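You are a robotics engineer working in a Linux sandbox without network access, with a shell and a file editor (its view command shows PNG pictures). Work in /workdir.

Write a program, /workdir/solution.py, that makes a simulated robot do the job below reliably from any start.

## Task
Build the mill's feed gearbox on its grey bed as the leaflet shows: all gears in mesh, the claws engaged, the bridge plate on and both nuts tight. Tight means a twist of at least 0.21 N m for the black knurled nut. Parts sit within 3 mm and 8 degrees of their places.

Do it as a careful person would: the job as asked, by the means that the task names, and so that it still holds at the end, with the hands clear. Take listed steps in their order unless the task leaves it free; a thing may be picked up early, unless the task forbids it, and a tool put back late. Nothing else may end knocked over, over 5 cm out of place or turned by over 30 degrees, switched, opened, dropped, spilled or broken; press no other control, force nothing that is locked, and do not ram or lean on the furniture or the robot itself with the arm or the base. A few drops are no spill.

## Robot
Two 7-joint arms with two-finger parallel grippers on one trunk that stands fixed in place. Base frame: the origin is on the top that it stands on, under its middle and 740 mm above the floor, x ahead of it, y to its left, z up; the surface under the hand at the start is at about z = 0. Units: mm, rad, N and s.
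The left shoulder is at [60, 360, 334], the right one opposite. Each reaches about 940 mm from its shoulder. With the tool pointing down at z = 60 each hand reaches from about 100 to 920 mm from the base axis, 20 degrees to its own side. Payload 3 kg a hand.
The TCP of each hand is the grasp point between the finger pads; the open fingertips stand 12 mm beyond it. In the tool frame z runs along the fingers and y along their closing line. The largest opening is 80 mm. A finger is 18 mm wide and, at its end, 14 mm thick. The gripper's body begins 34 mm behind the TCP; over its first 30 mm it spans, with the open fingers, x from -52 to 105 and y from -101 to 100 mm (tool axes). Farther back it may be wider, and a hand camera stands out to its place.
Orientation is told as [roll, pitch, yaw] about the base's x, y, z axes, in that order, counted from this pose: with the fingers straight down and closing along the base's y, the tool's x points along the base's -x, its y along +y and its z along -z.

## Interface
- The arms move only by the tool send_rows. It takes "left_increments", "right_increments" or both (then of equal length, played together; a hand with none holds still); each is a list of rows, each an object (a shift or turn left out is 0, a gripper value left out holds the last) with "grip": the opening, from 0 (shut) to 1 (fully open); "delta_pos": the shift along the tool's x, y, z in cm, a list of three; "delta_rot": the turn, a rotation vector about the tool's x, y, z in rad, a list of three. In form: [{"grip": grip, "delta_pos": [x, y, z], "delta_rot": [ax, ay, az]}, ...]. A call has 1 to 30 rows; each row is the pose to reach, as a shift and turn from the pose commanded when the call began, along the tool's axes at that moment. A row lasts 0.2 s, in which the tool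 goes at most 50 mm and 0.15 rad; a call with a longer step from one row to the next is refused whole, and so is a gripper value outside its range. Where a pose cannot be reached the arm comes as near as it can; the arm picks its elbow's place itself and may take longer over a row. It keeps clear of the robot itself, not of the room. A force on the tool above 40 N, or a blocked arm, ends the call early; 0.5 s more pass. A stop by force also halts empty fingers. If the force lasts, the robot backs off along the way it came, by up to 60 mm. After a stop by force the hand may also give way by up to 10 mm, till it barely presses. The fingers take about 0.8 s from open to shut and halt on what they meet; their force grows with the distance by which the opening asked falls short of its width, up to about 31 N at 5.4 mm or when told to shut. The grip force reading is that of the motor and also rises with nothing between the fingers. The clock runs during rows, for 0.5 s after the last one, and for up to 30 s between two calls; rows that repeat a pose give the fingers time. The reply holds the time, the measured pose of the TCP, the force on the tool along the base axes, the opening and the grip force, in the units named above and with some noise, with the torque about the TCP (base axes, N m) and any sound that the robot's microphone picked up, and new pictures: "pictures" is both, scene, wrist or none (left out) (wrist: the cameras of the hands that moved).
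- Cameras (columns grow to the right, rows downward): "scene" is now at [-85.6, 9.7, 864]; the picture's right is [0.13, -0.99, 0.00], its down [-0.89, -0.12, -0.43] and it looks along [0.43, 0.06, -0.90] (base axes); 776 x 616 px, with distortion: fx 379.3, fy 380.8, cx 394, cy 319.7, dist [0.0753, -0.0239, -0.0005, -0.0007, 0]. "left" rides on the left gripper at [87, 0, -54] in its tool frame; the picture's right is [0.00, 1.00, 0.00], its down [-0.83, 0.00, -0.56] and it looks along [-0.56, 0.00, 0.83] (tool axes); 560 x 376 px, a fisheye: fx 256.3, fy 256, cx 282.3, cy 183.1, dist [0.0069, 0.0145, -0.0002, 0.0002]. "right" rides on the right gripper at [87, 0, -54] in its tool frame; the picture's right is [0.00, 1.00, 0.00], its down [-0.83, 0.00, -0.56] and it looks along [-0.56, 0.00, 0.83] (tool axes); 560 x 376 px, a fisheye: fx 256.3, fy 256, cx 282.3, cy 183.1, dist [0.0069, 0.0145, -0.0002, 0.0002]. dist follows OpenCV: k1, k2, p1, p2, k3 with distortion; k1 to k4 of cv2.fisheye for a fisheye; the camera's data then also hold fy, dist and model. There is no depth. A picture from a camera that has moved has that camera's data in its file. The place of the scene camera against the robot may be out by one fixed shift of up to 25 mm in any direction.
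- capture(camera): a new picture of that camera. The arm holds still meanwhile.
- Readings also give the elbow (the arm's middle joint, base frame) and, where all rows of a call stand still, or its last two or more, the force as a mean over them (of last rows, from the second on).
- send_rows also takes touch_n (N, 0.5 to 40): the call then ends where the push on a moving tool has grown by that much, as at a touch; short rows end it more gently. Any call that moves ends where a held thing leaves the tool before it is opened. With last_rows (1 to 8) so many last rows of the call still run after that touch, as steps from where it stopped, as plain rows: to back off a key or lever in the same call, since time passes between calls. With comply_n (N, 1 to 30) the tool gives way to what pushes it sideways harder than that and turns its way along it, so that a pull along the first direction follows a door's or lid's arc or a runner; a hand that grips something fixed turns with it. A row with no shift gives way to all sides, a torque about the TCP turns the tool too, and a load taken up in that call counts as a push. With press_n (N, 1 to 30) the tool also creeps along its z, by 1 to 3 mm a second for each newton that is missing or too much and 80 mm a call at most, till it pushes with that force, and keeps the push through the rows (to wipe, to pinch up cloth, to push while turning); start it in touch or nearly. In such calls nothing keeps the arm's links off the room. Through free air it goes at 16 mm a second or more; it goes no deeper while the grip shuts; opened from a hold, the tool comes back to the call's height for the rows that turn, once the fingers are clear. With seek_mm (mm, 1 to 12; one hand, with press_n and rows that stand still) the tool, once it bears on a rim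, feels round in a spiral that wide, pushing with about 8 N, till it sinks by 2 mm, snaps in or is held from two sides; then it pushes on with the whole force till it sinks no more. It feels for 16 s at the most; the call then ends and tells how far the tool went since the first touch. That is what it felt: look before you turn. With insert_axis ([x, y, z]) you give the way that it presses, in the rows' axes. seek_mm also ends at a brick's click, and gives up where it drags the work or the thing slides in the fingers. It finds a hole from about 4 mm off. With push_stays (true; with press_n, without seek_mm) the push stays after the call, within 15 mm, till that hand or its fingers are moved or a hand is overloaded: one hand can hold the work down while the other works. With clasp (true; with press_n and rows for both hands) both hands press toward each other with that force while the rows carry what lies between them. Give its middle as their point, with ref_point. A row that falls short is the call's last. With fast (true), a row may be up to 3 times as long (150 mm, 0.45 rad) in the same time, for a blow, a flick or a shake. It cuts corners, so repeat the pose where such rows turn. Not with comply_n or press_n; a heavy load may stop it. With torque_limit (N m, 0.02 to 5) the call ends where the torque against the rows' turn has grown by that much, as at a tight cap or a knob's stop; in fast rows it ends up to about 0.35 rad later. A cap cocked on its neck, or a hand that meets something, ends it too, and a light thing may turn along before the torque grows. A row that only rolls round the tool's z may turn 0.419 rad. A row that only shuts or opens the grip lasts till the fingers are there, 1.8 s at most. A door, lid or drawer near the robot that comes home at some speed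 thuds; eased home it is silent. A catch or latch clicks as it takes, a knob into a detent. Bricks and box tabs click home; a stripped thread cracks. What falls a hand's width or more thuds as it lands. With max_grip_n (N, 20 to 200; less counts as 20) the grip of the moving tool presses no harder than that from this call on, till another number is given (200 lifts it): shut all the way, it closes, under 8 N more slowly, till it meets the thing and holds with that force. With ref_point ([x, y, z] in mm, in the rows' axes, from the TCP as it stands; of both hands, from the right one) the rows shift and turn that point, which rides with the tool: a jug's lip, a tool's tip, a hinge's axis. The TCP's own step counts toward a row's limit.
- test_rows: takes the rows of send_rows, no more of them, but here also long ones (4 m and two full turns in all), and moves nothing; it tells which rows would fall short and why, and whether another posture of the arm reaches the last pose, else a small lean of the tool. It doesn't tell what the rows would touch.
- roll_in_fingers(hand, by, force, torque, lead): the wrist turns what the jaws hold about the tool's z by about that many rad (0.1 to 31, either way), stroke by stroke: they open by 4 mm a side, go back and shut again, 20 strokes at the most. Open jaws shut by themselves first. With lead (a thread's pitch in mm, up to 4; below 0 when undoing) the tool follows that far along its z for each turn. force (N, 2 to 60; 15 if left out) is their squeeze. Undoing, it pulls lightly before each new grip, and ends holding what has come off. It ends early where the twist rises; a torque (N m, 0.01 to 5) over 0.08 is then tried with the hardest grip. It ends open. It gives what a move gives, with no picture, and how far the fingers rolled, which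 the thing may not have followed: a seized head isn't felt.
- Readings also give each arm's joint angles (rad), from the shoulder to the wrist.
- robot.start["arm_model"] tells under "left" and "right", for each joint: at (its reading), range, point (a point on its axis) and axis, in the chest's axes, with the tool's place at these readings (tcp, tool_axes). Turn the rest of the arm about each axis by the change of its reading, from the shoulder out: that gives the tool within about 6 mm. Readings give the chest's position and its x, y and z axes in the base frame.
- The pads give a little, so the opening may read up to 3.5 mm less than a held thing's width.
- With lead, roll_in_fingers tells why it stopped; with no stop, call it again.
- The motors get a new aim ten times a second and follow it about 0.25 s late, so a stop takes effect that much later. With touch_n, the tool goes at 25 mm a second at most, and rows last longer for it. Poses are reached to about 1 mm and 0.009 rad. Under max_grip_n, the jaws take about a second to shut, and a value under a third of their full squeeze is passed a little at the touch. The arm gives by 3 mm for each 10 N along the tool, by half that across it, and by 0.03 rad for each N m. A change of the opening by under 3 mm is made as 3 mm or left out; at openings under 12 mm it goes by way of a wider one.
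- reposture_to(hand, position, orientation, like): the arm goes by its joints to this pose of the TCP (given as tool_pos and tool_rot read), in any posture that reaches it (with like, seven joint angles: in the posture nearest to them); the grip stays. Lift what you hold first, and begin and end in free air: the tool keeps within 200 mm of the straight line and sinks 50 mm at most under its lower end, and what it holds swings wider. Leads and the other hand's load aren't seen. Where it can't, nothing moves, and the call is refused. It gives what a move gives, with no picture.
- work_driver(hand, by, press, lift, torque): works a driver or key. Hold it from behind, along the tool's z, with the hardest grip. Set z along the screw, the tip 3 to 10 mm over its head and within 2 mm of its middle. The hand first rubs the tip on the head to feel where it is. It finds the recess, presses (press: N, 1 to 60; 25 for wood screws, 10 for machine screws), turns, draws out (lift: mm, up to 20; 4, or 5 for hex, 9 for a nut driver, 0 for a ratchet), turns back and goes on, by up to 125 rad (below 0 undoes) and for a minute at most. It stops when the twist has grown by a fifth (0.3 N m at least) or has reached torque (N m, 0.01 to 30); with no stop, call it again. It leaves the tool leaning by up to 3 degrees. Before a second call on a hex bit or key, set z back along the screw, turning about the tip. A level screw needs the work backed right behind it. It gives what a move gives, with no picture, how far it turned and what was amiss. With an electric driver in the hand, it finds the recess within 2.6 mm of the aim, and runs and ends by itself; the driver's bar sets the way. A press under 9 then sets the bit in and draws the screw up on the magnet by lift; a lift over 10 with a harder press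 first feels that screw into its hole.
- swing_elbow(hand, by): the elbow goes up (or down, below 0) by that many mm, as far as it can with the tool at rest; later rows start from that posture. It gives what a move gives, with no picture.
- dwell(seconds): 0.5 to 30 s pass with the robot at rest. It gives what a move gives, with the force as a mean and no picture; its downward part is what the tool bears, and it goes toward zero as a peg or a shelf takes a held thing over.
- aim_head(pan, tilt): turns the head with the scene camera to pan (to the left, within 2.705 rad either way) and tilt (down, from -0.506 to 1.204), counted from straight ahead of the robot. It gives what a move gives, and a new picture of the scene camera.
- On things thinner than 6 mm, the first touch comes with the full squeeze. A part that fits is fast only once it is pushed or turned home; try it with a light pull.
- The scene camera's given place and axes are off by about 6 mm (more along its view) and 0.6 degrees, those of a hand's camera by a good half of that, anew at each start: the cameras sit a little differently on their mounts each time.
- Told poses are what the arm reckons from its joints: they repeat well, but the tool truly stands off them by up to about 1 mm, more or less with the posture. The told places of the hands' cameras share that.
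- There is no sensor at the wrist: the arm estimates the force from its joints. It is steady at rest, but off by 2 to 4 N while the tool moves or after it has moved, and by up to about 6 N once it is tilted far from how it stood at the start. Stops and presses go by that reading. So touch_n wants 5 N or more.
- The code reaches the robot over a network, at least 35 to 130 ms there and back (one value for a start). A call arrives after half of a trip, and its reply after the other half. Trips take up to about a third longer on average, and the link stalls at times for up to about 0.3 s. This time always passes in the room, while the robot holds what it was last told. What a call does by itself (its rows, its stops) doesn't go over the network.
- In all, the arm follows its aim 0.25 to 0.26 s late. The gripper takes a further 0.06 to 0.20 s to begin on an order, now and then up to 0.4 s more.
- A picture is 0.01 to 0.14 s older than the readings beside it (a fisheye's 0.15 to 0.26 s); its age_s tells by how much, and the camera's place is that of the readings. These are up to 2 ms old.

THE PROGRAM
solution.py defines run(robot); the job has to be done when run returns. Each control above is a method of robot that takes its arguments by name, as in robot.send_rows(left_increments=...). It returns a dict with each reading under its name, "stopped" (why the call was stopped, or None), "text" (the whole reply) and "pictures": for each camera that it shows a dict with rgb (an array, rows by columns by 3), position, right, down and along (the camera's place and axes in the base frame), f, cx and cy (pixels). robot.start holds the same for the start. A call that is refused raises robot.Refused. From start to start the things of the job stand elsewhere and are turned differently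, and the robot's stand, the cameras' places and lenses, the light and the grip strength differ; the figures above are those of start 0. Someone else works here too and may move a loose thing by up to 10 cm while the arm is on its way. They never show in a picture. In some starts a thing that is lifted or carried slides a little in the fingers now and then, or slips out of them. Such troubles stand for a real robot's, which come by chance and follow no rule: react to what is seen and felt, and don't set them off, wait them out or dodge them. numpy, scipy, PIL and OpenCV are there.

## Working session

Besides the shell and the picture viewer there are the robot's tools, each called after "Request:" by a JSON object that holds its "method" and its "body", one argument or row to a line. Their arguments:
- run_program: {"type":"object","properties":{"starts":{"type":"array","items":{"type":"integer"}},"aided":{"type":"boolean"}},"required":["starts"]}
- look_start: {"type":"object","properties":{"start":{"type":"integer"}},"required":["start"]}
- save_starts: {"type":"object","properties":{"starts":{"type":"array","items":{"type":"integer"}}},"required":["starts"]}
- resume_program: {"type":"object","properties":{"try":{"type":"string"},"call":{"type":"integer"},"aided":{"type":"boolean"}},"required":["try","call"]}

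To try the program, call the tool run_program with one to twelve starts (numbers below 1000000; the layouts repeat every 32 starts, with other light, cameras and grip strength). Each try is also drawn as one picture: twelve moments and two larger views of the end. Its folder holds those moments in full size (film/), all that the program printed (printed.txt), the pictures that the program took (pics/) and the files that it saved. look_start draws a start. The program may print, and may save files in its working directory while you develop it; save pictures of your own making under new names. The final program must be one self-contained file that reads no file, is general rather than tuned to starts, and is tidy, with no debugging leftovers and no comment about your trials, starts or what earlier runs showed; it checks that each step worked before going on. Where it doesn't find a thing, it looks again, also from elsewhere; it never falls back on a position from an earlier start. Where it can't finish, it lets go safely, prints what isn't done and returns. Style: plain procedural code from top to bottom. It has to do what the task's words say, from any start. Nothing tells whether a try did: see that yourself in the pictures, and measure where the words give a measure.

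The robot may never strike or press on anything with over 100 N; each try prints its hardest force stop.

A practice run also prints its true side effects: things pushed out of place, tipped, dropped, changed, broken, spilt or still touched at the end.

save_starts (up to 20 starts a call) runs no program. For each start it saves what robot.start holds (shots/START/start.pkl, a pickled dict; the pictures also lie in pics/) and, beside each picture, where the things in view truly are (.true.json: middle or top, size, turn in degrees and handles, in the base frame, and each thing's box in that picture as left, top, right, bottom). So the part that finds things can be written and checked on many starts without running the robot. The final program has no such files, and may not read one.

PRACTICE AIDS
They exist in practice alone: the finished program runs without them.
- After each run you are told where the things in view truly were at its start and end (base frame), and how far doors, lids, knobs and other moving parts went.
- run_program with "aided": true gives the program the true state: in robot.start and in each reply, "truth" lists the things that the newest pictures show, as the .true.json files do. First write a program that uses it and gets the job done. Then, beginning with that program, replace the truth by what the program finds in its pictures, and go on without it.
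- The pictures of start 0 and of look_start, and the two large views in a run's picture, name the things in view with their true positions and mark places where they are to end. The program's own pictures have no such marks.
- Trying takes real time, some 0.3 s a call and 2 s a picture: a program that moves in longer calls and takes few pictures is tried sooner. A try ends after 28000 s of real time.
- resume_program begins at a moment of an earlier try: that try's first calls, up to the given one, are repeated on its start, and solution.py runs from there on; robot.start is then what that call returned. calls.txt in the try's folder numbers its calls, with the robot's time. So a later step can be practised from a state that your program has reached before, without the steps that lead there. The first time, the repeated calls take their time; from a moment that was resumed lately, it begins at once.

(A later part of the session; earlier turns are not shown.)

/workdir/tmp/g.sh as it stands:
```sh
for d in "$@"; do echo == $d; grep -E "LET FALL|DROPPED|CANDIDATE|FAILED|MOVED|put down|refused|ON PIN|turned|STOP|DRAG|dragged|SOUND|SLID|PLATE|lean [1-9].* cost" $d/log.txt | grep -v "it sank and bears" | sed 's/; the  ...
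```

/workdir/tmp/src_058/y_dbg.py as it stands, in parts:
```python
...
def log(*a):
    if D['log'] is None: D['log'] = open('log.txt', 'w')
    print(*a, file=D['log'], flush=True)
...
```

```bash
cd /workdir && cat src/f_refind.py
```

```text
# ---------------------------------------------------------------- keeping track of the parts

def shift_thing(thing, place, yaw):
    spin = wrap(yaw - thing['yaw'], np.pi)
    if thing['kind'] == 'stand':
        for axle in S['things']:
            if axle['kind'] == 'axle' and axle['loose'] and axle['place'][2] == STAND_FLOOR:
                axle.update(place=place + turn(UP, spin) @ (axle['place'] - thing['place']), failed=set())
    thing.update(place=place, yaw=thing['yaw'] + spin, failed=set())


def follow_moves(view):
    """Takes note of loose things near the hand that no longer stand where they stood."""
    for thing in S['things']:
        if not thing['loose'] or thing['lean'] or thing['place'][2] > 0 or apart(thing['place'], camera_place(view)[0]) > 270:
            continue
        others, grid = [other for other in others_than(thing) if other['kind'] != 'axle'], floor_grid(thing['place'], 130, 130, 2.)
        here = best_spot([view], thing['kind'], grid, others, thing['place'])
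        if here[0] < .25 and all(shows(view, thing['place'] + z * UP, 15.) for z in (10., height_of(thing['kind']))):
            score, place, yaw = best_spot([view], thing['kind'], grid, others)
            log('   gone', thing['kind'], thing['place'], '%.2f' % here[0], '-> %.2f' % score, place, 'err %.1f' % terr(thing, S['reading'].get('truth')))  #DBG
            if score > max(.33, 2 * here[0]):
                log('   MOVED', thing['kind'], 'err %.1f' % terr(dict(thing, place=place), S['reading'].get('truth')))  #DBG
                shift_thing(thing, place, yaw)


def posed(thing, middle, yaw, lean):
    """A copy of a round thing in that attitude, resting on the level of that point with its middle over it."""
    copy = dict(thing, place=np.zeros(3), yaw=yaw, lean=lean)
    rest = THINGS[thing['kind']]['lying'][0] if is_lying(copy) else height_of(thing['kind']) if lean else 0.
    return dict(copy, place=middle + at_height(-middle_of(copy), rest))


def silhouette(view, thing):
    mask = np.zeros(view['open'].shape, np.float32)
    pieces = [cloud(thing)] if is_flat(thing['kind']) else [
        thing['place'] + np.vstack([radius * RING + z * UP for z in ends]) @ axes_of(thing).T for radius, *ends in shell(thing['kind'])]
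    for points in pieces:
        cv2.fillConvexPoly(mask, cv2.convexHull(np.int32(project(view, points) * 4)), 1, shift=2)
    return mask


def evidence_of(view, thing):
    """How much each pixel looks like this part, and whether it counts: flat things are a background, others hide it."""
    coloured = np.minimum(2 * likeness(view, THINGS[thing['kind']]['colour']), 1)
    evidence, weight = np.maximum(coloured, .6 - 1.2 * likeness(view, 'mat')), view['open'].copy()
    for other in others_than(thing):
        covered = cv2.dilate(silhouette(view, other), np.ones((5, 5))) > 0
        if is_flat(other['kind']):
            evidence[covered] = (coloured * (1 - likeness(view, THINGS[other['kind']]['colour'])))[covered]
        else:
            weight[covered] = 0
    return evidence, weight


def shape_scores(view, evidence, weight, thing, shifts):
    """How well the pixels that look like a part fill its silhouette, and no more, with the part shifted by each of these."""
    inside = silhouette(view, thing)
    wider = cv2.dilate(inside, np.ones((9, 9)))
    x, y, width, height = cv2.boundingRect(np.uint8(wider))
    if min(width, height) < 10:
        return np.zeros(len(shifts))
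    middle = project(view, middle_of(thing)[None])
    corners = project(view, middle_of(thing) + shifts) - middle + (x, y)
    means = []
    for mask in (inside, wider - inside):
        mask = mask[y:y + height, x:x + width]
        total, seen = (sample(cv2.matchTemplate(image, mask, cv2.TM_CCORR), corners) for image in (evidence * weight, weight))
        means.append(total / np.maximum(seen, .5 * mask.sum() + 1))
    return means[0] - means[1]


def fit_attitude(view, thing, reach=6.):
    """Fits a round thing's place, and its yaw if it lies, to its edges. Returns the fitted copy and its score."""
    place, score = fit_edges([view], thing, LEVEL, reach)
    best = dict(thing, place=place)
    for step in (.12, .04) if is_lying(thing) else ():
        middle = middle_of(best)
        for yaw in best['yaw'] + step * np.array([-2, -1, 1, 2]):
            trial = dict(best, yaw=yaw)
            trial['place'] = trial['place'] + middle - middle_of(trial)
            place, trial_score = fit_edges([view], trial, LEVEL, 1.)
            if trial_score > score:
                best, score = dict(trial, place=place), trial_score
    return best, score


def floor_under(points):
    return np.max([(thing['place'][2] + height_of(thing['kind'])) * footprint(thing, points, 0.)
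                   for thing in S['things'] if is_flat(thing['kind'])], 0)


def identify(views, thing, near, reach):
    """How a round part lies within reach of this point, as a score and a fitted copy."""
    shape, around = THINGS[thing['kind']], floor_grid((0, 0), reach, reach, 2.).reshape(-1, 3)
    groups = [[(0., 0.)], [(yaw, np.pi / 2 - shape['lying'][1]) for yaw in ALL_YAWS[6:18]]]
    if not shape.get('reversible'):
        groups += [[(0., np.pi)], [(yaw + np.pi, lean) for yaw, lean in groups[1]]]
    seen, fits = [(view, *evidence_of(view, thing)) for view in views], []
    floors = floor_under(near + around)
    for floor in np.unique(floors):
        shifts = around[floors == floor]
        for group in groups:
            trials = []
            for yaw, lean in group:
                trial = posed(thing, at_height(near, floor), yaw, lean)
                scores = np.mean([shape_scores(*sight, trial, shifts) for sight in seen], 0)
                trials.append((scores.max(), dict(trial, place=trial['place'] + shifts[scores.argmax()])))
            filled, trial = max(trials, key=lambda entry: entry[0])
            fitted = [fit_attitude(view, trial) for view in views]
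            spread = np.ptp([middle_of(fit) for fit, _ in fitted], axis=0).max()
            edges = [(score - .3) * len(outline(fit, camera_place(view)[0])[0]) / 120 for view, (fit, score) in zip(views, fitted)]
            fits.append((filled + np.mean(edges) - .015 * spread - .035 * trial['lean'], fitted[-1][0]))
            log('      try lean %.2f yaw %.2f floor %.0f' % (trial['lean'], trial['yaw'], floor), middle_of(fitted[-1][0]), 'filled %.2f' % filled, np.array([score for _, score in fitted]), np.array(edges), 'spread %.1f' % spread, '=> %.2f' % fits[-1][0])  #DBG
    return max(fits, key=lambda entry: entry[0])


def straight_edges(view, centre):
    """For each straight edge near a point, the ray to its middle and the normal of the plane in which the camera sees it."""
    eye, axes = camera_place(view)
    colours = sample(view['colours'], project(view, centre + floor_grid((0, 0), 90, 90, .5) @ axes.T))
    edges = []
    for channel in cv2.split(np.uint8(np.clip(110 + colours * (110, 330, 330), 0, 255))):
        lines = cv2.createLineSegmentDetector(quant=1.).detect(channel)[0]
        for ends in [] if lines is None else lines.reshape(-1, 2, 2):
            rays = centre - eye + (ends[:, ::-1] / 2 - 90) @ axes[:, :2].T
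            if apart(*ends) > 30:
                edges.append((rays.mean(0), unit(np.cross(*rays))))
    return edges


def axle_lines(views, near):
    """Every line, as a point and a direction, on which an axle near this point would show one of the edges in both views."""
    (eye, _), (other_eye, _) = map(camera_place, views)
    edges, other_edges = (straight_edges(view, near + 35 * UP) for view in views)
    lines = []
    for ray, normal in edges:
        for _, other_normal in other_edges:
            line = np.cross(normal, other_normal)
            point = eye + ray * ((other_eye - eye) @ other_normal) / (ray @ other_normal)
            if np.linalg.norm(line) > .25 and abs(unit(line)[2]) > .17 and apart(point, near) < 70 and -10 < point[2] < 105:
                lines += [(point + np.linalg.solve([normal, other_normal, line], (side, other_side, 0.)), unit(line * line[2]))
                          for side in (-5., 5.) for other_side in (-5., 5.)]
    return lines


def find_axle_in_stand(views, axle, near):
    """Fits an axle that stands or leans in the stand's hole nearest to this point. Returns a score and a fitted copy."""
    stand = next(thing for thing in S['things'] if thing['kind'] == 'stand')
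    holes = [at_height(stand['place'] + along * heading(stand['yaw']), STAND_FLOOR) for along in STAND_PLACES]
    hole, fits = min(holes, key=lambda hole: apart(hole, near)), [(0., axle)]
    if apart(hole, near) > 30 or any(np.linalg.norm(other['place'] - hole) < 10 for other in others_than(axle) if other['kind'] == 'axle'):
        return fits[0]
    for lean, yaw in [(0., 0.)] + [(lean, yaw) for lean in np.linspace(.07, STAND_PLAY, 4) for yaw in ALL_YAWS]:
        trial = dict(axle, place=hole, yaw=yaw, lean=lean)
        trial['place'], score = fit_edges(views, dict(trial, kind='axle in its hole'), LEVEL, 3.)
        top = 2 * middle_of(trial) - trial['place']
        if all(sample(view['colours'], project(view, top[None]))[0, 0] > 0 for view in views):
            fits.append((score + .04 * (not lean), trial))
    return max(fits, key=lambda fit: fit[0])


def find_raised_axle(views, axle, near):
    """An axle that stands or leans mirrors the mat, so it is known by its edges alone. Returns a score and a fitted copy."""
    lines = axle_lines(views, near) if len(views) == 2 else []
    if not lines:
        return 0., axle
    points, directions = np.array(lines)[:, None].transpose(2, 0, 1, 3)
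    points, sides = points + np.arange(-72., 73., 2.)[:, None] * directions, []
    for view in views:
        across, free = unit(np.cross(directions, points - camera_place(view)[0])), dict(view, open=evidence_of(view, axle)[1])
        for side in (across, -across):
            strength = np.cumsum(edge_strength(free, project(view, points + 4.4 * side), project(view, points + 5.6 * side)), 1)
            sides.append((strength[:, 36:] - strength[:, :-36]) / 36)
    feet = points[:, :-36] - directions
    scores = np.sqrt(np.min(sides, 0) * np.mean(sides, 0)) * (np.abs(feet[..., 2] - 15) < 17)
    fits = []
    for index in np.argsort(-scores.max(1))[:6]:
        line = directions[index, 0]
        trial = dict(axle, place=feet[index, scores[index].argmax()], yaw=bearing(line), lean=np.arccos(line[2]))
        trials = [(trial, [line], 8.)]
        if trial['lean'] < .17:
            middle = middle_of(trial)
            trials = [(dict(axle, place=at_height(middle, floor), lean=0.), LEVEL, 3.) for floor in (floor_under(middle), STAND_FLOOR)]
        for trial, *search in trials:
            place, score = fit_edges(views, trial, *search)
            fits.append((scores[index].max() + score - (.33 if trial['lean'] else .19), dict(trial, place=place)))
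    return max(fits, key=lambda fit: fit[0])


def likely_places(views, thing):
    """Places that now look like a part of that kind and did not at first, the likeliest first."""
    kind, home = thing['kind'], at_height(thing['place'], 0.)
    grid = floor_grid((270, S['bed'][S['working']][1]), 420, KIT_REACH + 340, 3.)
    size = max(min(max(shell(kind))[0], 14.), 6.)
    total, weight = np.zeros((2,) + grid.shape[:2], np.float32)
    for view in views:
        evidence, counts = evidence_of(view, thing)
        pixels = project(view, grid + size * UP)
        share = sample(counts, pixels) * np.float32(400 / np.maximum(np.linalg.norm(grid - camera_place(view)[0], axis=2), 300)) ** 6
        total += share * sample(evidence, pixels)
        weight += share
    radius = np.linalg.norm(floor_grid((0, 0), 51, 51, 3.), axis=2)
    now = total / (weight + .05)
    scores = mean_over(now, radius < size) - mean_over(now, (radius > 36) & (radius < 51))
    before = cv2.dilate(1 - np.minimum(2 * mosaic(S['views'], 'mat', grid, 4.), 1), np.ones((3, 3)))
    for first in S['stock']:
        before[footprint(first, grid, 10 + height_of(first['kind']) / 2)] = 0
    scores -= .7 * mean_over(before, radius < size) + np.linalg.norm(grid - home, axis=2) / 2500
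    D['map'] = (now, before, scores)  #DBG
    return [place for score, place, _ in peaks(scores, grid, 3, 45.) if score > .12]


def look_closely(place):
    """Up to two close pictures of a place from different sides."""
    views = []
    for hand in sorted(S['hands'], key=lambda hand: abs(apart(place, shoulder(hand)) - 480) - 100 * (hand == S['working'])):
        points = obstacles(hand, None)
        for tilt in (0., .35, .7):
            ways = ways_to(hand, points, place, tool_axes(0., tilt).T @ (-50 * np.sin(tilt), 0., -105.), 90., tilt, ALL_YAWS)
            for _ in range(2):
                ways = [way for way in ways if all(abs(wrap(yaw_of(way[2]) - yaw_of(view['axes']))) > 1. for view in views)]
                if come_over(hand, ways):
                    move(hand, at_height(S['aim'][hand][0], 105.), width=80., rest=2)
                    views.append(look(hand))
                if len(views) == 2:
                    return views
    return views


def look_about(point):
    hand, views = S['working'], []
    line = point - shoulder(hand)
    for inward in (0., -.35, .35):
        if travel(hand, *around_shoulder(hand, SIDE[hand] * bearing(line) + inward, np.clip(np.hypot(*line[:2]) + 40, 380, 600), 260., .4)):
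            views.append(look(hand))
    return views


def find_plate(views, plate):
    score, place, yaw = best_spot(views, 'plate', floor_grid(plate['place'], 260, 260, 2.), others_than(plate))
    log('   PLATE', score, place, yaw, lost_truth(plate))  #DBG
    if score > .4:
        plate.update(place=place, yaw=yaw, failed=set())
    return score > .4


def examine(views, thing, near, least_score):
    """How a part is placed near this point, as a fitted copy, or None where it does not show clearly enough."""
    fits = [identify(views, thing, near, 46.)]
    if apart(middle_of(fits[0][1]), near) > 25:
        fits = [identify(views, thing, at_height(middle_of(fits[0][1]), 0.), 20.)]
    if thing['kind'] == 'axle':
        fits += [find_axle_in_stand(views, thing, near), find_raised_axle(views, thing, near)]
    for score, found in fits: log('   CANDIDATE', thing['kind'], near, '%.2f' % score, middle_of(found), 'lean %.2f yaw %.2f' % (found['lean'], found['yaw']), 'truly', lost_truth(thing))  #DBG
    clear = [(fit_edges(views, found, LEVEL, 2.)[1] - .15 * (rank == 2), found) for rank, (score, found) in enumerate(fits) if score > least_score]
    return max(clear, key=lambda fit: fit[0], default=(0., None))[1]


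def find_again(thing):
    """Looks for a part that is not as it was: at its last place, close by and all over the bench,
    and then once more for a fainter likeness."""
    rise(S['working'])
    set_opening(S['working'], 80.)
    for stage, least_score in [(stage, least_score) for least_score in (.55, .32) for stage in range(3)]:
        D['tag'] = 'search_' + thing['kind'][:5]; D['info'] = dict(thing)  #DBG
        views = [] if stage == 0 else look_about(thing['place']) if stage == 1 else look_over_bench()
        if thing['kind'] == 'plate':
            if views and find_plate(views, thing):
                return
            continue
        for place in likely_places(views, thing) if views else [at_height(middle_of(thing), 0.)]:
            D['tag'] = 'close_' + thing['kind'][:5]; D['info'] = dict(thing, near=place)  #DBG
            close = look_closely(place)
            found = close and examine(close, thing, place, least_score)
            if found:
                return thing.update(found, failed=set())
    raise Stuck('the %s was not found again' % thing['kind'])


def measure(view, thing):
    """Measures a part's place closely, unless it sits on a pin. Tells whether it is there."""
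    if thing['kind'] == 'plate':
        return fit_plate(view, thing)
    if is_on_pin(thing):
        return True
    found, score = fit_attitude(view, thing, 11. if thing['lean'] else 6.)
    log('   fit', thing['kind'], found['place'], 'moved', found['place'] - thing['place'], '%.2f' % (found['yaw'] - thing['yaw']), 'score %.2f' % score, 'truth %.1f' % terr(found, S['reading'].get('truth')))  #DBG
    if score < .4 or (thing['place'][2] == 0 and identify([view], thing, thing['place'], 14.)[1]['lean']):
        return False
    thing.update(found)
    return True
```

```bash
cd /workdir && python3 - <<'E'
import glob,re,collections
d=collections.defaultdict(list)
for f in sorted(glob.glob('runs/058_*/log.txt')):
    for l in open(f):
        m=re.match(r'\s+FELT (.*) tilt (\S+) (\S+) likely (\S+)',l)
        if m: d[m[1]].append((float(m[3]),float(m[4]),float(m[2])))
for k,v in d.items(): print(k,' '.join('%.1f'%a+('' if abs(b)<1.2 else '(%.1f)'%b)+('' if not t else '[t%.2f]'%t) for a,b,t in v))
E
N=40 bash tmp/g.sh runs/058_start124; grep -vE "way not clear|no posture|try lean" runs/058_start124/log.txt | awk '/SAVE step5/,0' | cut -c1-200 | head -80
```

```text
axle 0.2 0.3 0.2 0.3 0.3 0.2 0.2 0.5 0.2 0.3 0.4 0.2 0.1 0.2 0.0 -0.2 0.3 0.2 0.1 0.4 0.2 -0.1 0.2 0.1 0.4 0.2 0.3 0.3 0.4 0.4 0.2 0.1 0.2 0.2 0.4 0.4
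bush 0.3(1.5) 0.1 0.3 0.2 -0.1 0.1 0.2(3.7) -5.8[t0.20] 0.1 0.2 0.7 0.2 0.4 0.3 0.2 0.1 -0.2 0.1 0.0 -2.3 0.2 -0.3 0.6 0.2 0.8 0.6 -2.8(3.3) 0.1 -4.4 0.3(1.5) 0.3 0.5 -3.0 0.3 0.4 -3.5 0.4
black gear 0.4 0.3 0.5 0.3 0.1 0.2 0.4 0.3 0.2 0.3 0.4
steel gear 0.4 0.2 0.7 0.3 0.0 5.5(4.4) -3.8 6.1(3.8) -3.7(-1.2) 6.1(4.7) -3.9(-1.5) -3.8 -3.8(3.1) -3.6(-1.4) -3.8(4.4) -3.3(-1.3) 0.4 0.3 0.4 4.9(5.4) 8.0(9.9) -3.7(1.5) -3.8(-1.4) -3.6(-1.4) -3.6 -4.1(-1.8) 4.1(3.5) -3.7(4.0) -3.7(-2.2) -3.8 -3.4(-1.2)
spacer 0.5 0.1 0.5 0.4 0.2 0.2 0.1 -3.7(-1.7) -3.2(-1.3) 0.2 0.4
brass gear -0.1(3.6) -0.4 0.1 -0.1 -0.3 -2.3 -0.3 5.0(4.4) -0.1 -0.3 1.0
cream gear -0.1 -0.4[t0.20] -0.1 -0.4 -0.2 -0.4 0.0 -4.0 -0.2 -0.1
pillar -0.3 -0.2(1.4) -0.3 -0.2 -0.2 0.2 -0.3 0.0 -0.4 -0.6 -0.1 -0.1 0.0 -0.2 -0.1 0.0 -0.3 -0.2
== runs/058_start124
DRAG plate [334. -80.44 0. ] left ('drag', np.float64(0.0), 0.0, 0.0) cost 4.1 t 168.2
 dragged [28.96 -0.66 0.2 ] [-3.4, 0.6, 5.9] [([360.0, -82.0, 5.0], 0)]
 PLATE 0.8082072138786316 [360. -81.3 0. ] 1.55 [([360.0, -82.0, 5.0], 0)]
 put down plate [339.39 257.71 0. ] yaw 0.00 lean 0.00 cost 12.1 z 0.0
 STOP reposture_to stopped (right hand): the held thing left the tool
DROPPED axle [254.41 73.63 136.31] 366.7 stopped (right hand): the held thing left the tool
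 CANDIDATE axle [254.41 73.63 0. ] 0.80 [250.01 143.63 5. ] lean 1.57 yaw 4.49 truly [([250.0, 142.0, 5.0], 90)]
 CANDIDATE axle [254.41 73.63 0. ] 0.00 [254.41 73.63 38. ] lean 0.00 yaw 0.00 truly [([250.0, 142.0, 5.0], 90)]
 CANDIDATE axle [254.41 73.63 0. ] 0.30 [186.75 47.62 54.32] lean 0.67 yaw -0.15 truly [([250.0, 142.0, 5.0], 90)]
('axle', 0.0, 5.0) right (0.0, 0.0, -0.3, 24.0, 36, 0.0, 0.0) [258.37 180.7 5. ] lean 1.57 cost 60.5 False t 385.0
 put down axle [ 420.07 -102.84 5. ] yaw 1.84 lean 1.57 cost 2.2 z 5.0
 CANDIDATE axle [409.9 -66.22 0. ] 1.04 [410.3 -67.22 5. ] lean 1.57 yaw 1.83 truly [([411.0, -68.0, 5.0], 90)]
 CANDIDATE axle [409.9 -66.22 0. ] 0.00 [409.9 -66.22 5. ] lean 1.57 yaw 1.84 truly [([411.0, -68.0, 5.0], 90)]
 CANDIDATE axle [409.9 -66.22 0. ] 0.04 [ 416.36 -109.14 58.17] lean 0.33 yaw 2.95 truly [([411.0, -68.0, 5.0], 90)]
('axle', 0.0, 5.0) left (-0.35, 3.14, 0.0, 24.0, -55, 0.0, 0.0) [ 420.14 -103.93 5. ] lean 1.57 cost 16.5 True t 441.8
 STOP send_rows the held thing left the tool
DROPPED axle [266.68 -42.28 31.65] 481.0 the held thing left the tool
 ON PIN axle [266.98 -42.44 8.3 ] 0.19 0.15 []
 CANDIDATE axle [266.68 -42.28 0. ] -0.13 [228.88 -79.88 25. ] lean 1.57 yaw 1.61 truly [([141.0, -14.0, 5.0], 90)]
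 CANDIDATE axle [266.68 -42.28 0. ] 0.00 [266.68 -42.28 38. ] lean 0.00 yaw 1.83 truly [([141.0, -14.0, 5.0], 90)]
 CANDIDATE axle [266.68 -42.28 0. ] 0.16 [217.49 1.35 71.62] lean 0.21 yaw 1.75 truly [([141.0, -14.0, 5.0], 90)]
 CANDIDATE axle [144. -12.44 0. ] 0.76 [141.6 -14.34 5. ] lean 1.57 yaw 3.30 truly [([141.0, -14.0, 5.0], 90)]
 CANDIDATE axle [144. -12.44 0. ] 0.00 [266.68 -42.28 38. ] lean 0.00 yaw 1.83 truly [([141.0, -14.0, 5.0], 90)]
 CANDIDATE axle [144. -12.44 0. ] 0.46 [157.71 -5. 21.69] lean 0.59 yaw 2.60 truly [([141.0, -14.0, 5.0], 90)]
('axle', 0.0, 5.0) left (0.5, -1.57, 0.0, 90.0, 0, 0.0, 0.0) [179.11 -8.29 5. ] lean 1.57 cost 56.2 False t 535.2
 put down axle [420.57 -62.93 5. ] yaw 4.44 lean 1.57 cost 5.6 z 5.0
 CANDIDATE axle [410.4 -99.54 0. ] 1.02 [409.5 -99.54 5. ] lean 1.57 yaw 4.45 truly [([409.0, -99.0, 5.0], 90)]
 CANDIDATE axle [410.4 -99.54 0. ] 0.00 [410.4 -99.54 5. ] lean 1.57 yaw 4.44 truly [([409.0, -99.0, 5.0], 90)]
 CANDIDATE axle [410.4 -99.54 0. ] 0.21 [347.62 -69.7 57.12] lean 0.74 yaw -0.29 truly [([409.0, -99.0, 5.0], 90)]
('axle', 0.0, 5.0) right (-0.35, 3.14, 0.0, 24.0, -55, 0.0, 0.0) [419.34 -62.84 5. ] lean 1.57 cost 13.1 True t 584.2
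 PICK FAILED [ 0.96 -4.49 8.84] None 29.9
SAVE step5 t 847.4
('bush', -52.5, 20.0) left (0.9, 0.0, 0.0, 30.0, -32, 0.0, 0.0) [ 69.   250.86   0.  ] lean 0.00 cost 19.6 True t 847.4
('bush', -52.5, 20.0) left (1.0, 0.0, 0.0, 30.0, -34, 0.0, 0.0) [ 69.   250.86   0.  ] lean 0.00 cost 27.2 True t 847.4
('bush', -52.5, 20.0) left (1.1, 0.0, 0.0, 30.0, -36, 0.0, 0.0) [ 69.   250.86   0.  ] lean 0.00 cost 42.7 True t 847.4
('bush', -52.5, 20.0) left (1.0, 0.0, 0.0, 30.0, -34, np.float64(0.45), 0.0) [ 69.   250.86   0.  ] lean 0.00 cost 65.0 True t 847.4
('bush', -52.5, 20.0) left (1.1, 0.0, 0.0, 30.0, -36, np.float64(0.45), 0.0) [ 69.   250.86   0.  ] lean 0.00 cost 80.7 True t 847.4
('bush', -52.5, 20.0) left (0.9, 0.0, 0.0, 30.0, -32, np.float64(0.45), 0.0) [ 69.   250.86   0.  ] lean 0.00 cost 98.7 True t 847.4
('bush', -52.5, 20.0) right (1.0, 0.0, 0.0, 30.0, -34, np.float64(0.45), 0.0) [ 69.   250.86   0.  ] lean 0.00 cost 114.9 True t 847.4
('bush', -52.5, 20.0) right (1.1, 0.0, 0.0, 30.0, -36, np.float64(0.45), 0.0) [ 69.   250.86   0.  ] lean 0.00 cost 135.5 True t 877.0
('bush', -52.5, 20.0) right (1.1, 0.0, 0.0, 30.0, -36, 0.0, 0.0) [ 69.   250.86   0.  ] lean 0.00 cost 151.2 True t 877.0
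('bush', -52.5, 20.0) right (0.9, 0.0, 0.0, 30.0, -32, np.float64(0.45), 0.0) [ 69.   250.86   0.  ] lean 0.00 cost 168.5 True t 877.0
('bush', -52.5, 20.0) right (-0.55, 0.0, 0.0, 30.0, 23, np.float64(-0.45), 0.0) [ 69.   250.86   0.  ] lean 0.00 cost 192.8 True t 877.0
('bush', -52.5, 20.0) left (0.9, 0.0, 0.0, 30.0, -32, 0.0, 0.0) [ 69.   250.86   0.  ] lean 0.00 cost 19.6 True t 877.0
('bush', -52.5, 20.0) left (1.0, 0.0, 0.0, 30.0, -34, 0.0, 0.0) [ 69.   250.86   0.  ] lean 0.00 cost 27.2 True t 888.6
('bush', -52.5, 20.0) left (1.1, 0.0, 0.0, 30.0, -36, 0.0, 0.0) [ 69.   250.86   0.  ] lean 0.00 cost 42.7 True t 888.6
('bush', -52.5, 20.0) left (1.0, 0.0, 0.0, 30.0, -34, np.float64(0.45), 0.0) [ 69.   250.86   0.  ] lean 0.00 cost 65.0 True t 888.6
('bush', -52.5, 20.0) left (1.1, 0.0, 0.0, 30.0, -36, np.float64(0.45), 0.0) [ 69.   250.86   0.  ] lean 0.00 cost 80.7 True t 888.6
('bush', -52.5, 20.0) left (0.9, 0.0, 0.0, 30.0, -32, np.float64(0.45), 0.0) [ 69.   250.86   0.  ] lean 0.00 cost 98.7 True t 888.6
('bush', -52.5, 20.0) right (1.0, 0.0, 0.0, 30.0, -34, np.float64(0.45), 0.0) [ 69.   250.86   0.  ] lean 0.00 cost 114.9 True t 888.6
('bush', -52.5, 20.0) right (1.1, 0.0, 0.0, 30.0, -36, np.float64(0.45), 0.0) [ 69.   250.86   0.  ] lean 0.00 cost 135.5 True t 909.2
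('bush', -52.5, 20.0) right (1.1, 0.0, 0.0, 30.0, -36, 0.0, 0.0) [ 69.   250.86   0.  ] lean 0.00 cost 151.2 True t 909.2
('bush', -52.5, 20.0) right (0.9, 0.0, 0.0, 30.0, -32, np.float64(0.45), 0.0) [ 69.   250.86   0.  ] lean 0.00 cost 168.5 True t 909.2
('bush', -52.5, 20.0) right (-0.55, 0.0, 0.0, 30.0, 23, np.float64(-0.45), 0.0) [ 69.   250.86   0.  ] lean 0.00 cost 192.8 True t 909.2
('bush', -52.5, 20.0) left (0.9, 0.0, 0.0, 30.0, -32, 0.0, 0.0) [ 69.   250.86   0.  ] lean 0.00 cost 19.6 True t 909.2
('bush', -52.5, 20.0) left (1.0, 0.0, 0.0, 30.0, -34, 0.0, 0.0) [ 69.   250.86   0.  ] lean 0.00 cost 27.2 True t 920.5
('bush', -52.5, 20.0) left (1.1, 0.0, 0.0, 30.0, -36, 0.0, 0.0) [ 69.   250.86   0.  ] lean 0.00 cost 42.7 True t 920.5
('bush', -52.5, 20.0) left (1.0, 0.0, 0.0, 30.0, -34, np.float64(0.45), 0.0) [ 69.   250.86   0.  ] lean 0.00 cost 65.0 True t 920.5
('bush', -52.5, 20.0) left (1.1, 0.0, 0.0, 30.0, -36, np.float64(0.45), 0.0) [ 69.   250.86   0.  ] lean 0.00 cost 80.7 True t 920.5
('bush', -52.5, 20.0) left (0.9, 0.0, 0.0, 30.0, -32, np.float64(0.45), 0.0) [ 69.   250.86   0.  ] lean 0.00 cost 98.7 True t 920.5
('bush', -52.5, 20.0) right (1.0, 0.0, 0.0, 30.0, -34, np.float64(0.45), 0.0) [ 69.   250.86   0.  ] lean 0.00 cost 114.9 True t 920.5
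('bush', -52.5, 20.0) right (1.1, 0.0, 0.0, 30.0, -36, np.float64(0.45), 0.0) [ 69.   250.86   0.  ] lean 0.00 cost 135.5 True t 941.3
('bush', -52.5, 20.0) right (1.1, 0.0, 0.0, 30.0, -36, 0.0, 0.0) [ 69.   250.86   0.  ] lean 0.00 cost 151.2 True t 941.3
('bush', -52.5, 20.0) right (0.9, 0.0, 0.0, 30.0, -32, np.float64(0.45), 0.0) [ 69.   250.86   0.  ] lean 0.00 cost 168.5 True t 941.3
('bush', -52.5, 20.0) right (-0.55, 0.0, 0.0, 30.0, 23, np.float64(-0.45), 0.0) [ 69.   250.86   0.  ] lean 0.00 cost 192.8 True t 941.3
('bush', -52.5, 20.0) left (0.9, 0.0, 0.0, 30.0, -32, 0.0, 0.0) [ 69.   250.86   0.  ] lean 0.00 cost 19.6 True t 941.3
('bush', -52.5, 20.0) left (1.0, 0.0, 0.0, 30.0, -34, 0.0, 0.0) [ 69.   250.86   0.  ] lean 0.00 cost 27.2 True t 952.6
('bush', -52.5, 20.0) left (1.1, 0.0, 0.0, 30.0, -36, 0.0, 0.0) [ 69.   250.86   0.  ] lean 0.00 cost 42.7 True t 952.6
```

```bash
cd /workdir && awk '/SAVE step5/,0' runs/058_start124/log.txt | cut -c1-250 | head -60; grep -n "later" runs/058_start124/log.txt | head
```

```text
SAVE step5 t 847.4
('bush', -52.5, 20.0) left (0.9, 0.0, 0.0, 30.0, -32, 0.0, 0.0) [ 69.   250.86   0.  ] lean 0.00 cost 19.6 True t 847.4
   no posture left [ 69.38 247.07  44.51] -1.47
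   no posture left [ 69.19 247.06  44.51] -1.52
   no posture left [ 69.61 247.1   44.51] -1.41
   no posture left [ 69.   247.05  44.51] -1.57
   no posture left [ 69.8  247.14  44.51] -1.36
   no posture left [ 69.98 247.18  44.51] -1.31
   no posture left [ 70.17 247.24  44.51] -1.26
   no posture left [ 68.81 247.06  44.51] -1.62
   no posture left [ 70.35 247.3   44.51] -1.21
   no posture left [ 71.22 247.77  44.51] -0.95
   no posture left [ 71.41 247.91  44.51] -0.89
   no posture left [ 71.55 248.04  44.51] -0.84
   no posture left [ 71.69 248.17  44.51] -0.79
   no posture left [ 71.82 248.31  44.51] -0.74
('bush', -52.5, 20.0) left (1.0, 0.0, 0.0, 30.0, -34, 0.0, 0.0) [ 69.   250.86   0.  ] lean 0.00 cost 27.2 True t 847.4
   no posture left [ 69.84 245.69  44.06] -1.41
   no posture left [ 70.35 245.8   44.06] -1.31
   no posture left [ 70.1  245.74  44.06] -1.36
   no posture left [ 70.61 245.88  44.06] -1.26
   no posture left [ 70.85 245.96  44.06] -1.21
   no posture left [ 71.15 246.09  44.06] -1.15
   no posture left [ 71.39 246.2   44.06] -1.10
   no posture left [ 71.62 246.33  44.06] -1.05
   no posture left [ 71.84 246.46  44.06] -1.00
   no posture left [ 72.06 246.61  44.06] -0.95
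   no posture left [ 72.31 246.81  44.06] -0.89
   no posture left [ 72.51 246.98  44.06] -0.84
   no posture left [ 72.7  247.16  44.06] -0.79
   no posture left [ 72.88 247.35  44.06] -0.74
   no posture left [ 73.05 247.55  44.06] -0.69
   no posture left [ 73.25 247.8   44.06] -0.62
   no posture left [ 65.3  247.16  44.06] -2.36
('bush', -52.5, 20.0) left (1.1, 0.0, 0.0, 30.0, -36, 0.0, 0.0) [ 69.   250.86   0.  ] lean 0.00 cost 42.7 True t 847.4
   no posture left [ 70.07 244.33  43.46] -1.41
   no posture left [ 70.39 244.4   43.46] -1.36
   no posture left [ 70.71 244.47  43.46] -1.31
   no posture left [ 71.34 244.68  43.46] -1.21
   no posture left [ 71.03 244.57  43.46] -1.26
   no posture left [ 71.72 244.83  43.46] -1.15
   no posture left [ 72.02 244.98  43.46] -1.10
   no posture left [ 72.31 245.13  43.46] -1.05
   no posture left [ 72.59 245.31  43.46] -1.00
   no posture left [ 72.86 245.49  43.46] -0.95
   no posture left [ 73.19 245.74  43.46] -0.89
   no posture left [ 73.44 245.96  43.46] -0.84
   no posture left [ 73.68 246.18  43.46] -0.79
   no posture left [ 73.9  246.42  43.46] -0.74
   no posture left [ 74.12 246.67  43.46] -0.69
   no posture left [ 74.37 247.    43.46] -0.62
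   no posture left [ 64.1  246.42  43.46] -2.41
   no posture left [ 64.32 246.18  43.46] -2.36
   no posture left [ 74.55 247.27  43.46] -0.57
   no posture left [ 63.88 246.67  43.46] -2.46
   no posture left [ 74.73 247.55  43.46] -0.52
('bush', -52.5, 20.0) left (1.0, 0.0, 0.0, 30.0, -34, np.float64(0.45), 0.0) [ 69.   250.86   0.  ] lean 0.00 cost 65.0 True t 847.4
   no posture left [ 69.84 245.69  44.06] -1.41
   no posture left [ 70.1  245.74  44.06] -1.36
   no posture left [ 70.35 245.8   44.06] -1.31
21:later bush [ 72.   249.56   0.  ] None
28:later bush [ 72.   249.56   0.  ] None
36:later bush [ 72.   249.56   0.  ] None
43:later bush [ 72.   249.56   0.  ] None
47:later bush [ 72.   249.56   0.  ] None
50:later bush [ 72.   249.56   0.  ] None
53:later bush [ 72.   249.56   0.  ] None
54:later plate [334.   -80.44   0.  ] None
65:later plate [360.  -81.3   0. ] None
159:later bush [ 72.   249.56   0.  ] None
```

```bash
cd /workdir && ls runs | grep -E "start(28|60|92|124|156|26|58|90|122|154)$"; sed -n 15,66p runs/058_start124/log.txt | cut -c1-230; awk '/SAVE step5/,0' runs/058_start124/log.txt | grep -v "no posture" | cut -c1-260 | head -20;  awk '/SAVE step5/,0' runs/058_start124/log.txt | grep "right" | cut -c1-200 | head -50
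```

```text
008_start26
008_start28
042_start122
042_start124
043_start122
044_start124
045_start124
046_start122
046_start124
047_start122
047_start124
049_start122
049_start124
050_start122
051_start122
052_start122
053_start122
054_start122
055_start122
056_start122
057_start122
058_start124
stock pillar [444.   135.56   0.  ] 0.55 err 0.4
stock spacer [ 474.   -372.44    0.  ] 0.71 err 0.6
stock black gear [ 236.   -258.44    0.  ] 0.61 err 1.9
stock nut [408.    47.56   0.  ] 0.75 err 1.4
stock nut [ 394.   -348.44    0.  ] 0.67 err 0.6
SAVE survey t 134.5
later bush [ 72.   249.56   0.  ] None
('bush', -52.5, 20.0) left (0.9, 0.0, 0.0, 30.0, -32, 0.0, 0.0) [ 72.   249.56   0.  ] lean 0.00 cost 17.1 True t 134.5
   no posture left [ 72.38 245.77  44.51] -1.47
   no posture left [ 72.19 245.76  44.51] -1.52
   no posture left [ 72.61 245.8   44.51] -1.41
   no posture left [ 72.   245.75  44.51] -1.57
   no posture left [ 73.17 245.94  44.51] -1.26
later bush [ 72.   249.56   0.  ] None
('bush', -52.5, 20.0) right (-0.55, 0.0, 0.0, 30.0, 23, np.float64(-0.45), 0.0) [ 72.   249.56   0.  ] lean 0.00 cost 37.9 True t 152.6
   no posture right [ 72.   249.56  44.93] -4.61
   no posture right [ 72.   249.56  44.93] -4.66
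   no posture right [ 72.   249.56  44.93] -4.55
   no posture right [ 72.   249.56  44.93] 1.57
   no posture right [ 72.   249.56  44.93] -4.50
   no posture right [ 72.   249.56  44.93] -4.45
later bush [ 72.   249.56   0.  ] None
('bush', -52.5, 20.0) left (0.9, 0.0, 0.0, 30.0, -32, np.float64(0.45), 0.0) [ 72.   249.56   0.  ] lean 0.00 cost 55.1 True t 160.8
   no posture left [ 72.38 245.77  44.51] -1.47
   no posture left [ 72.19 245.76  44.51] -1.52
   no posture left [ 72.   245.75  44.51] -1.57
   no posture left [ 72.61 245.8   44.51] -1.41
   no posture left [ 73.17 245.94  44.51] -1.26
later bush [ 72.   249.56   0.  ] None
('bush', -52.5, 20.0) left (1.1, 0.0, 0.0, 30.0, -36, 0.0, 0.0) [ 72.   249.56   0.  ] lean 0.00 cost 72.0 True t 168.2
   no posture left [ 67.1  245.12  43.46] -2.41
   no posture left [ 67.32 244.88  43.46] -2.36
later bush [ 72.   249.56   0.  ] None
('bush', -52.5, 20.0) left (1.1, 0.0, 0.0, 30.0, -36, np.float64(0.45), 0.0) [ 72.   249.56   0.  ] lean 0.00 cost 94.2 True t 168.2
   no posture left [ 67.1  245.12  43.46] -2.41
later bush [ 72.   249.56   0.  ] None
('bush', -52.5, 20.0) left (1.0, 0.0, 0.0, 30.0, -34, 0.0, 0.0) [ 72.   249.56   0.  ] lean 0.00 cost 122.4 True t 168.2
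   no posture left [ 68.3  245.86  44.06] -2.36
later bush [ 72.   249.56   0.  ] None
later plate [334.   -80.44   0.  ] None
DRAG plate [334.   -80.44   0.  ] left ('drag', np.float64(0.0), 0.0, 0.0) cost 4.1 t 168.2
   way not clear [144.44 852.78 379.6 ] [334.09 -80.32 194.72] [45. 45. 45. 45. 45. 45. 45. 45. 45. 45. 14.  3. 21. 18. 38. 41. 22. 33. 24. 31. 45. 45. 45. 45. 45.]
   way not clear [130.88 773.77 280.01] [334.09 -80.32 194.72] [45. 45. 45. 45. 45. 45. 45. 45. 45. 45. 15.  1. 33. 19. 45. 45. 32. 24. 30. 36. 45. 45. 45. 45. 45.]
   way not clear [130.9  774.01 279.88] [334.09 -80.32 194.72] [45. 45. 45. 45. 45. 45. 45. 45. 45. 45. 15.  1. 33. 19. 45. 45. 32. 24. 30. 36. 45. 45. 45. 45. 45.]
   plate holes [  60.     7.5  -45.   107.5 -107.5] [0.17 0.83 0.  ]
   on top [ 0.06 -0.06  0.3 ] [-0.6, 1.9, 1.0] shift [30.  0.  0.]
   pressed [ 0.06 -0.06  0.3 ] [-1.4, 3.6, 5.9]
   dragged [28.96 -0.66  0.2 ] [-3.4, 0.6, 5.9] [([360.0, -82.0, 5.0], 0)]
   test_rows left [ 204.19 -197.47  260.  ] row 1 (row 1: the arm would meet the other arm; short by 45.0 mm and 0.07 rad; no clear posture reaches the la
   PLATE 0.8082072138786316 [360.  -81.3   0. ] 1.55 [([360.0, -82.0, 5.0], 0)]
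later plate [360.  -81.3   0. ] None
('plate', -7.5, 68.0) right (0.0, 0.0, 0.0, 44.0, 0, 0.0, 0.0) [360.  -81.3   0. ] lean 0.00 cost 5.3 True t 255.3
SAVE step5 t 847.4
('bush', -52.5, 20.0) left (0.9, 0.0, 0.0, 30.0, -32, 0.0, 0.0) [ 69.   250.86   0.  ] lean 0.00 cost 19.6 True t 847.4
('bush', -52.5, 20.0) left (1.0, 0.0, 0.0, 30.0, -34, 0.0, 0.0) [ 69.   250.86   0.  ] lean 0.00 cost 27.2 True t 847.4
('bush', -52.5, 20.0) left (1.1, 0.0, 0.0, 30.0, -36, 0.0, 0.0) [ 69.   250.86   0.  ] lean 0.00 cost 42.7 True t 847.4
('bush', -52.5, 20.0) left (1.0, 0.0, 0.0, 30.0, -34, np.float64(0.45), 0.0) [ 69.   250.86   0.  ] lean 0.00 cost 65.0 True t 847.4
('bush', -52.5, 20.0) left (1.1, 0.0, 0.0, 30.0, -36, np.float64(0.45), 0.0) [ 69.   250.86   0.  ] lean 0.00 cost 80.7 True t 847.4
('bush', -52.5, 20.0) left (0.9, 0.0, 0.0, 30.0, -32, np.float64(0.45), 0.0) [ 69.   250.86   0.  ] lean 0.00 cost 98.7 True t 847.4
('bush', -52.5, 20.0) right (1.0, 0.0, 0.0, 30.0, -34, np.float64(0.45), 0.0) [ 69.   250.86   0.  ] lean 0.00 cost 114.9 True t 847.4
('bush', -52.5, 20.0) right (1.1, 0.0, 0.0, 30.0, -36, np.float64(0.45), 0.0) [ 69.   250.86   0.  ] lean 0.00 cost 135.5 True t 877.0
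('bush', -52.5, 20.0) right (1.1, 0.0, 0.0, 30.0, -36, 0.0, 0.0) [ 69.   250.86   0.  ] lean 0.00 cost 151.2 True t 877.0
('bush', -52.5, 20.0) right (0.9, 0.0, 0.0, 30.0, -32, np.float64(0.45), 0.0) [ 69.   250.86   0.  ] lean 0.00 cost 168.5 True t 877.0
('bush', -52.5, 20.0) right (-0.55, 0.0, 0.0, 30.0, 23, np.float64(-0.45), 0.0) [ 69.   250.86   0.  ] lean 0.00 cost 192.8 True t 877.0
('bush', -52.5, 20.0) left (0.9, 0.0, 0.0, 30.0, -32, 0.0, 0.0) [ 69.   250.86   0.  ] lean 0.00 cost 19.6 True t 877.0
('bush', -52.5, 20.0) left (1.0, 0.0, 0.0, 30.0, -34, 0.0, 0.0) [ 69.   250.86   0.  ] lean 0.00 cost 27.2 True t 888.6
('bush', -52.5, 20.0) left (1.1, 0.0, 0.0, 30.0, -36, 0.0, 0.0) [ 69.   250.86   0.  ] lean 0.00 cost 42.7 True t 888.6
('bush', -52.5, 20.0) left (1.0, 0.0, 0.0, 30.0, -34, np.float64(0.45), 0.0) [ 69.   250.86   0.  ] lean 0.00 cost 65.0 True t 888.6
('bush', -52.5, 20.0) left (1.1, 0.0, 0.0, 30.0, -36, np.float64(0.45), 0.0) [ 69.   250.86   0.  ] lean 0.00 cost 80.7 True t 888.6
('bush', -52.5, 20.0) left (0.9, 0.0, 0.0, 30.0, -32, np.float64(0.45), 0.0) [ 69.   250.86   0.  ] lean 0.00 cost 98.7 True t 888.6
('bush', -52.5, 20.0) right (1.0, 0.0, 0.0, 30.0, -34, np.float64(0.45), 0.0) [ 69.   250.86   0.  ] lean 0.00 cost 114.9 True t 888.6
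('bush', -52.5, 20.0) right (1.1, 0.0, 0.0, 30.0, -36, np.float64(0.45), 0.0) [ 69.   250.86   0.  ] lean 0.00 cost 135.5 True t 909.2
('bush', -52.5, 20.0) right (1.0, 0.0, 0.0, 30.0, -34, np.float64(0.45), 0.0) [ 69.   250.86   0.  ] lean 0.00 cost 114.9 True t 847.4
   no posture right [ 71.39 246.2   44.06] -1.10
   no posture right [ 71.62 246.33  44.06] -1.05
   no posture right [ 71.84 246.46  44.06] -1.00
   no posture right [ 72.06 246.61  44.06] -0.95
   no posture right [ 72.31 246.81  44.06] -0.89
   no posture right [ 72.51 246.98  44.06] -0.84
   no posture right [ 72.7  247.16  44.06] -0.79
   no posture right [ 72.88 247.35  44.06] -0.74
   no posture right [ 73.05 247.55  44.06] -0.69
   no posture right [ 73.25 247.8   44.06] -0.62
('bush', -52.5, 20.0) right (1.1, 0.0, 0.0, 30.0, -36, np.float64(0.45), 0.0) [ 69.   250.86   0.  ] lean 0.00 cost 135.5 True t 877.0
   no posture right [ 73.68 246.18  43.46] -0.79
   no posture right [ 73.44 245.96  43.46] -0.84
   no posture right [ 73.9  246.42  43.46] -0.74
   no posture right [ 74.12 246.67  43.46] -0.69
   no posture right [ 74.37 247.    43.46] -0.62
   no posture right [ 74.55 247.27  43.46] -0.57
   no posture right [ 74.73 247.55  43.46] -0.52
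('bush', -52.5, 20.0) right (1.1, 0.0, 0.0, 30.0, -36, 0.0, 0.0) [ 69.   250.86   0.  ] lean 0.00 cost 151.2 True t 877.0
   no posture right [ 73.44 245.96  43.46] -0.84
   no posture right [ 73.68 246.18  43.46] -0.79
('bush', -52.5, 20.0) right (0.9, 0.0, 0.0, 30.0, -32, np.float64(0.45), 0.0) [ 69.   250.86   0.  ] lean 0.00 cost 168.5 True t 877.0
   no posture right [ 71.41 247.91  44.51] -0.89
   no posture right [ 71.55 248.04  44.51] -0.84
   no posture right [ 71.22 247.77  44.51] -0.95
   no posture right [ 71.69 248.17  44.51] -0.79
   no posture right [ 71.82 248.31  44.51] -0.74
('bush', -52.5, 20.0) right (-0.55, 0.0, 0.0, 30.0, 23, np.float64(-0.45), 0.0) [ 69.   250.86   0.  ] lean 0.00 cost 192.8 True t 877.0
   no posture right [ 69.   250.86  44.93] -4.09
('bush', -52.5, 20.0) right (1.0, 0.0, 0.0, 30.0, -34, np.float64(0.45), 0.0) [ 69.   250.86   0.  ] lean 0.00 cost 114.9 True t 888.6
   no posture right [ 71.39 246.2   44.06] -1.10
   no posture right [ 71.62 246.33  44.06] -1.05
   no posture right [ 71.84 246.46  44.06] -1.00
   no posture right [ 72.06 246.61  44.06] -0.95
   no posture right [ 72.31 246.81  44.06] -0.89
   no posture right [ 72.51 246.98  44.06] -0.84
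   no posture right [ 72.7  247.16  44.06] -0.79
   no posture right [ 72.88 247.35  44.06] -0.74
   no posture right [ 73.05 247.55  44.06] -0.69
   no posture right [ 73.25 247.8   44.06] -0.62
('bush', -52.5, 20.0) right (1.1, 0.0, 0.0, 30.0, -36, np.float64(0.45), 0.0) [ 69.   250.86   0.  ] lean 0.00 cost 135.5 True t 909.2
   no posture right [ 73.68 246.18  43.46] -0.79
   no posture right [ 73.44 245.96  43.46] -0.84
   no posture right [ 73.9  246.42  43.46] -0.74
   no posture right [ 74.12 246.67  43.46] -0.69
   no posture right [ 74.37 247.    43.46] -0.62
   no posture right [ 74.55 247.27  43.46] -0.57
   no posture right [ 74.73 247.55  43.46] -0.52
('bush', -52.5, 20.0) right (1.1, 0.0, 0.0, 30.0, -36, 0.0, 0.0) [ 69.   250.86   0.  ] lean 0.00 cost 151.2 True t 909.2
```

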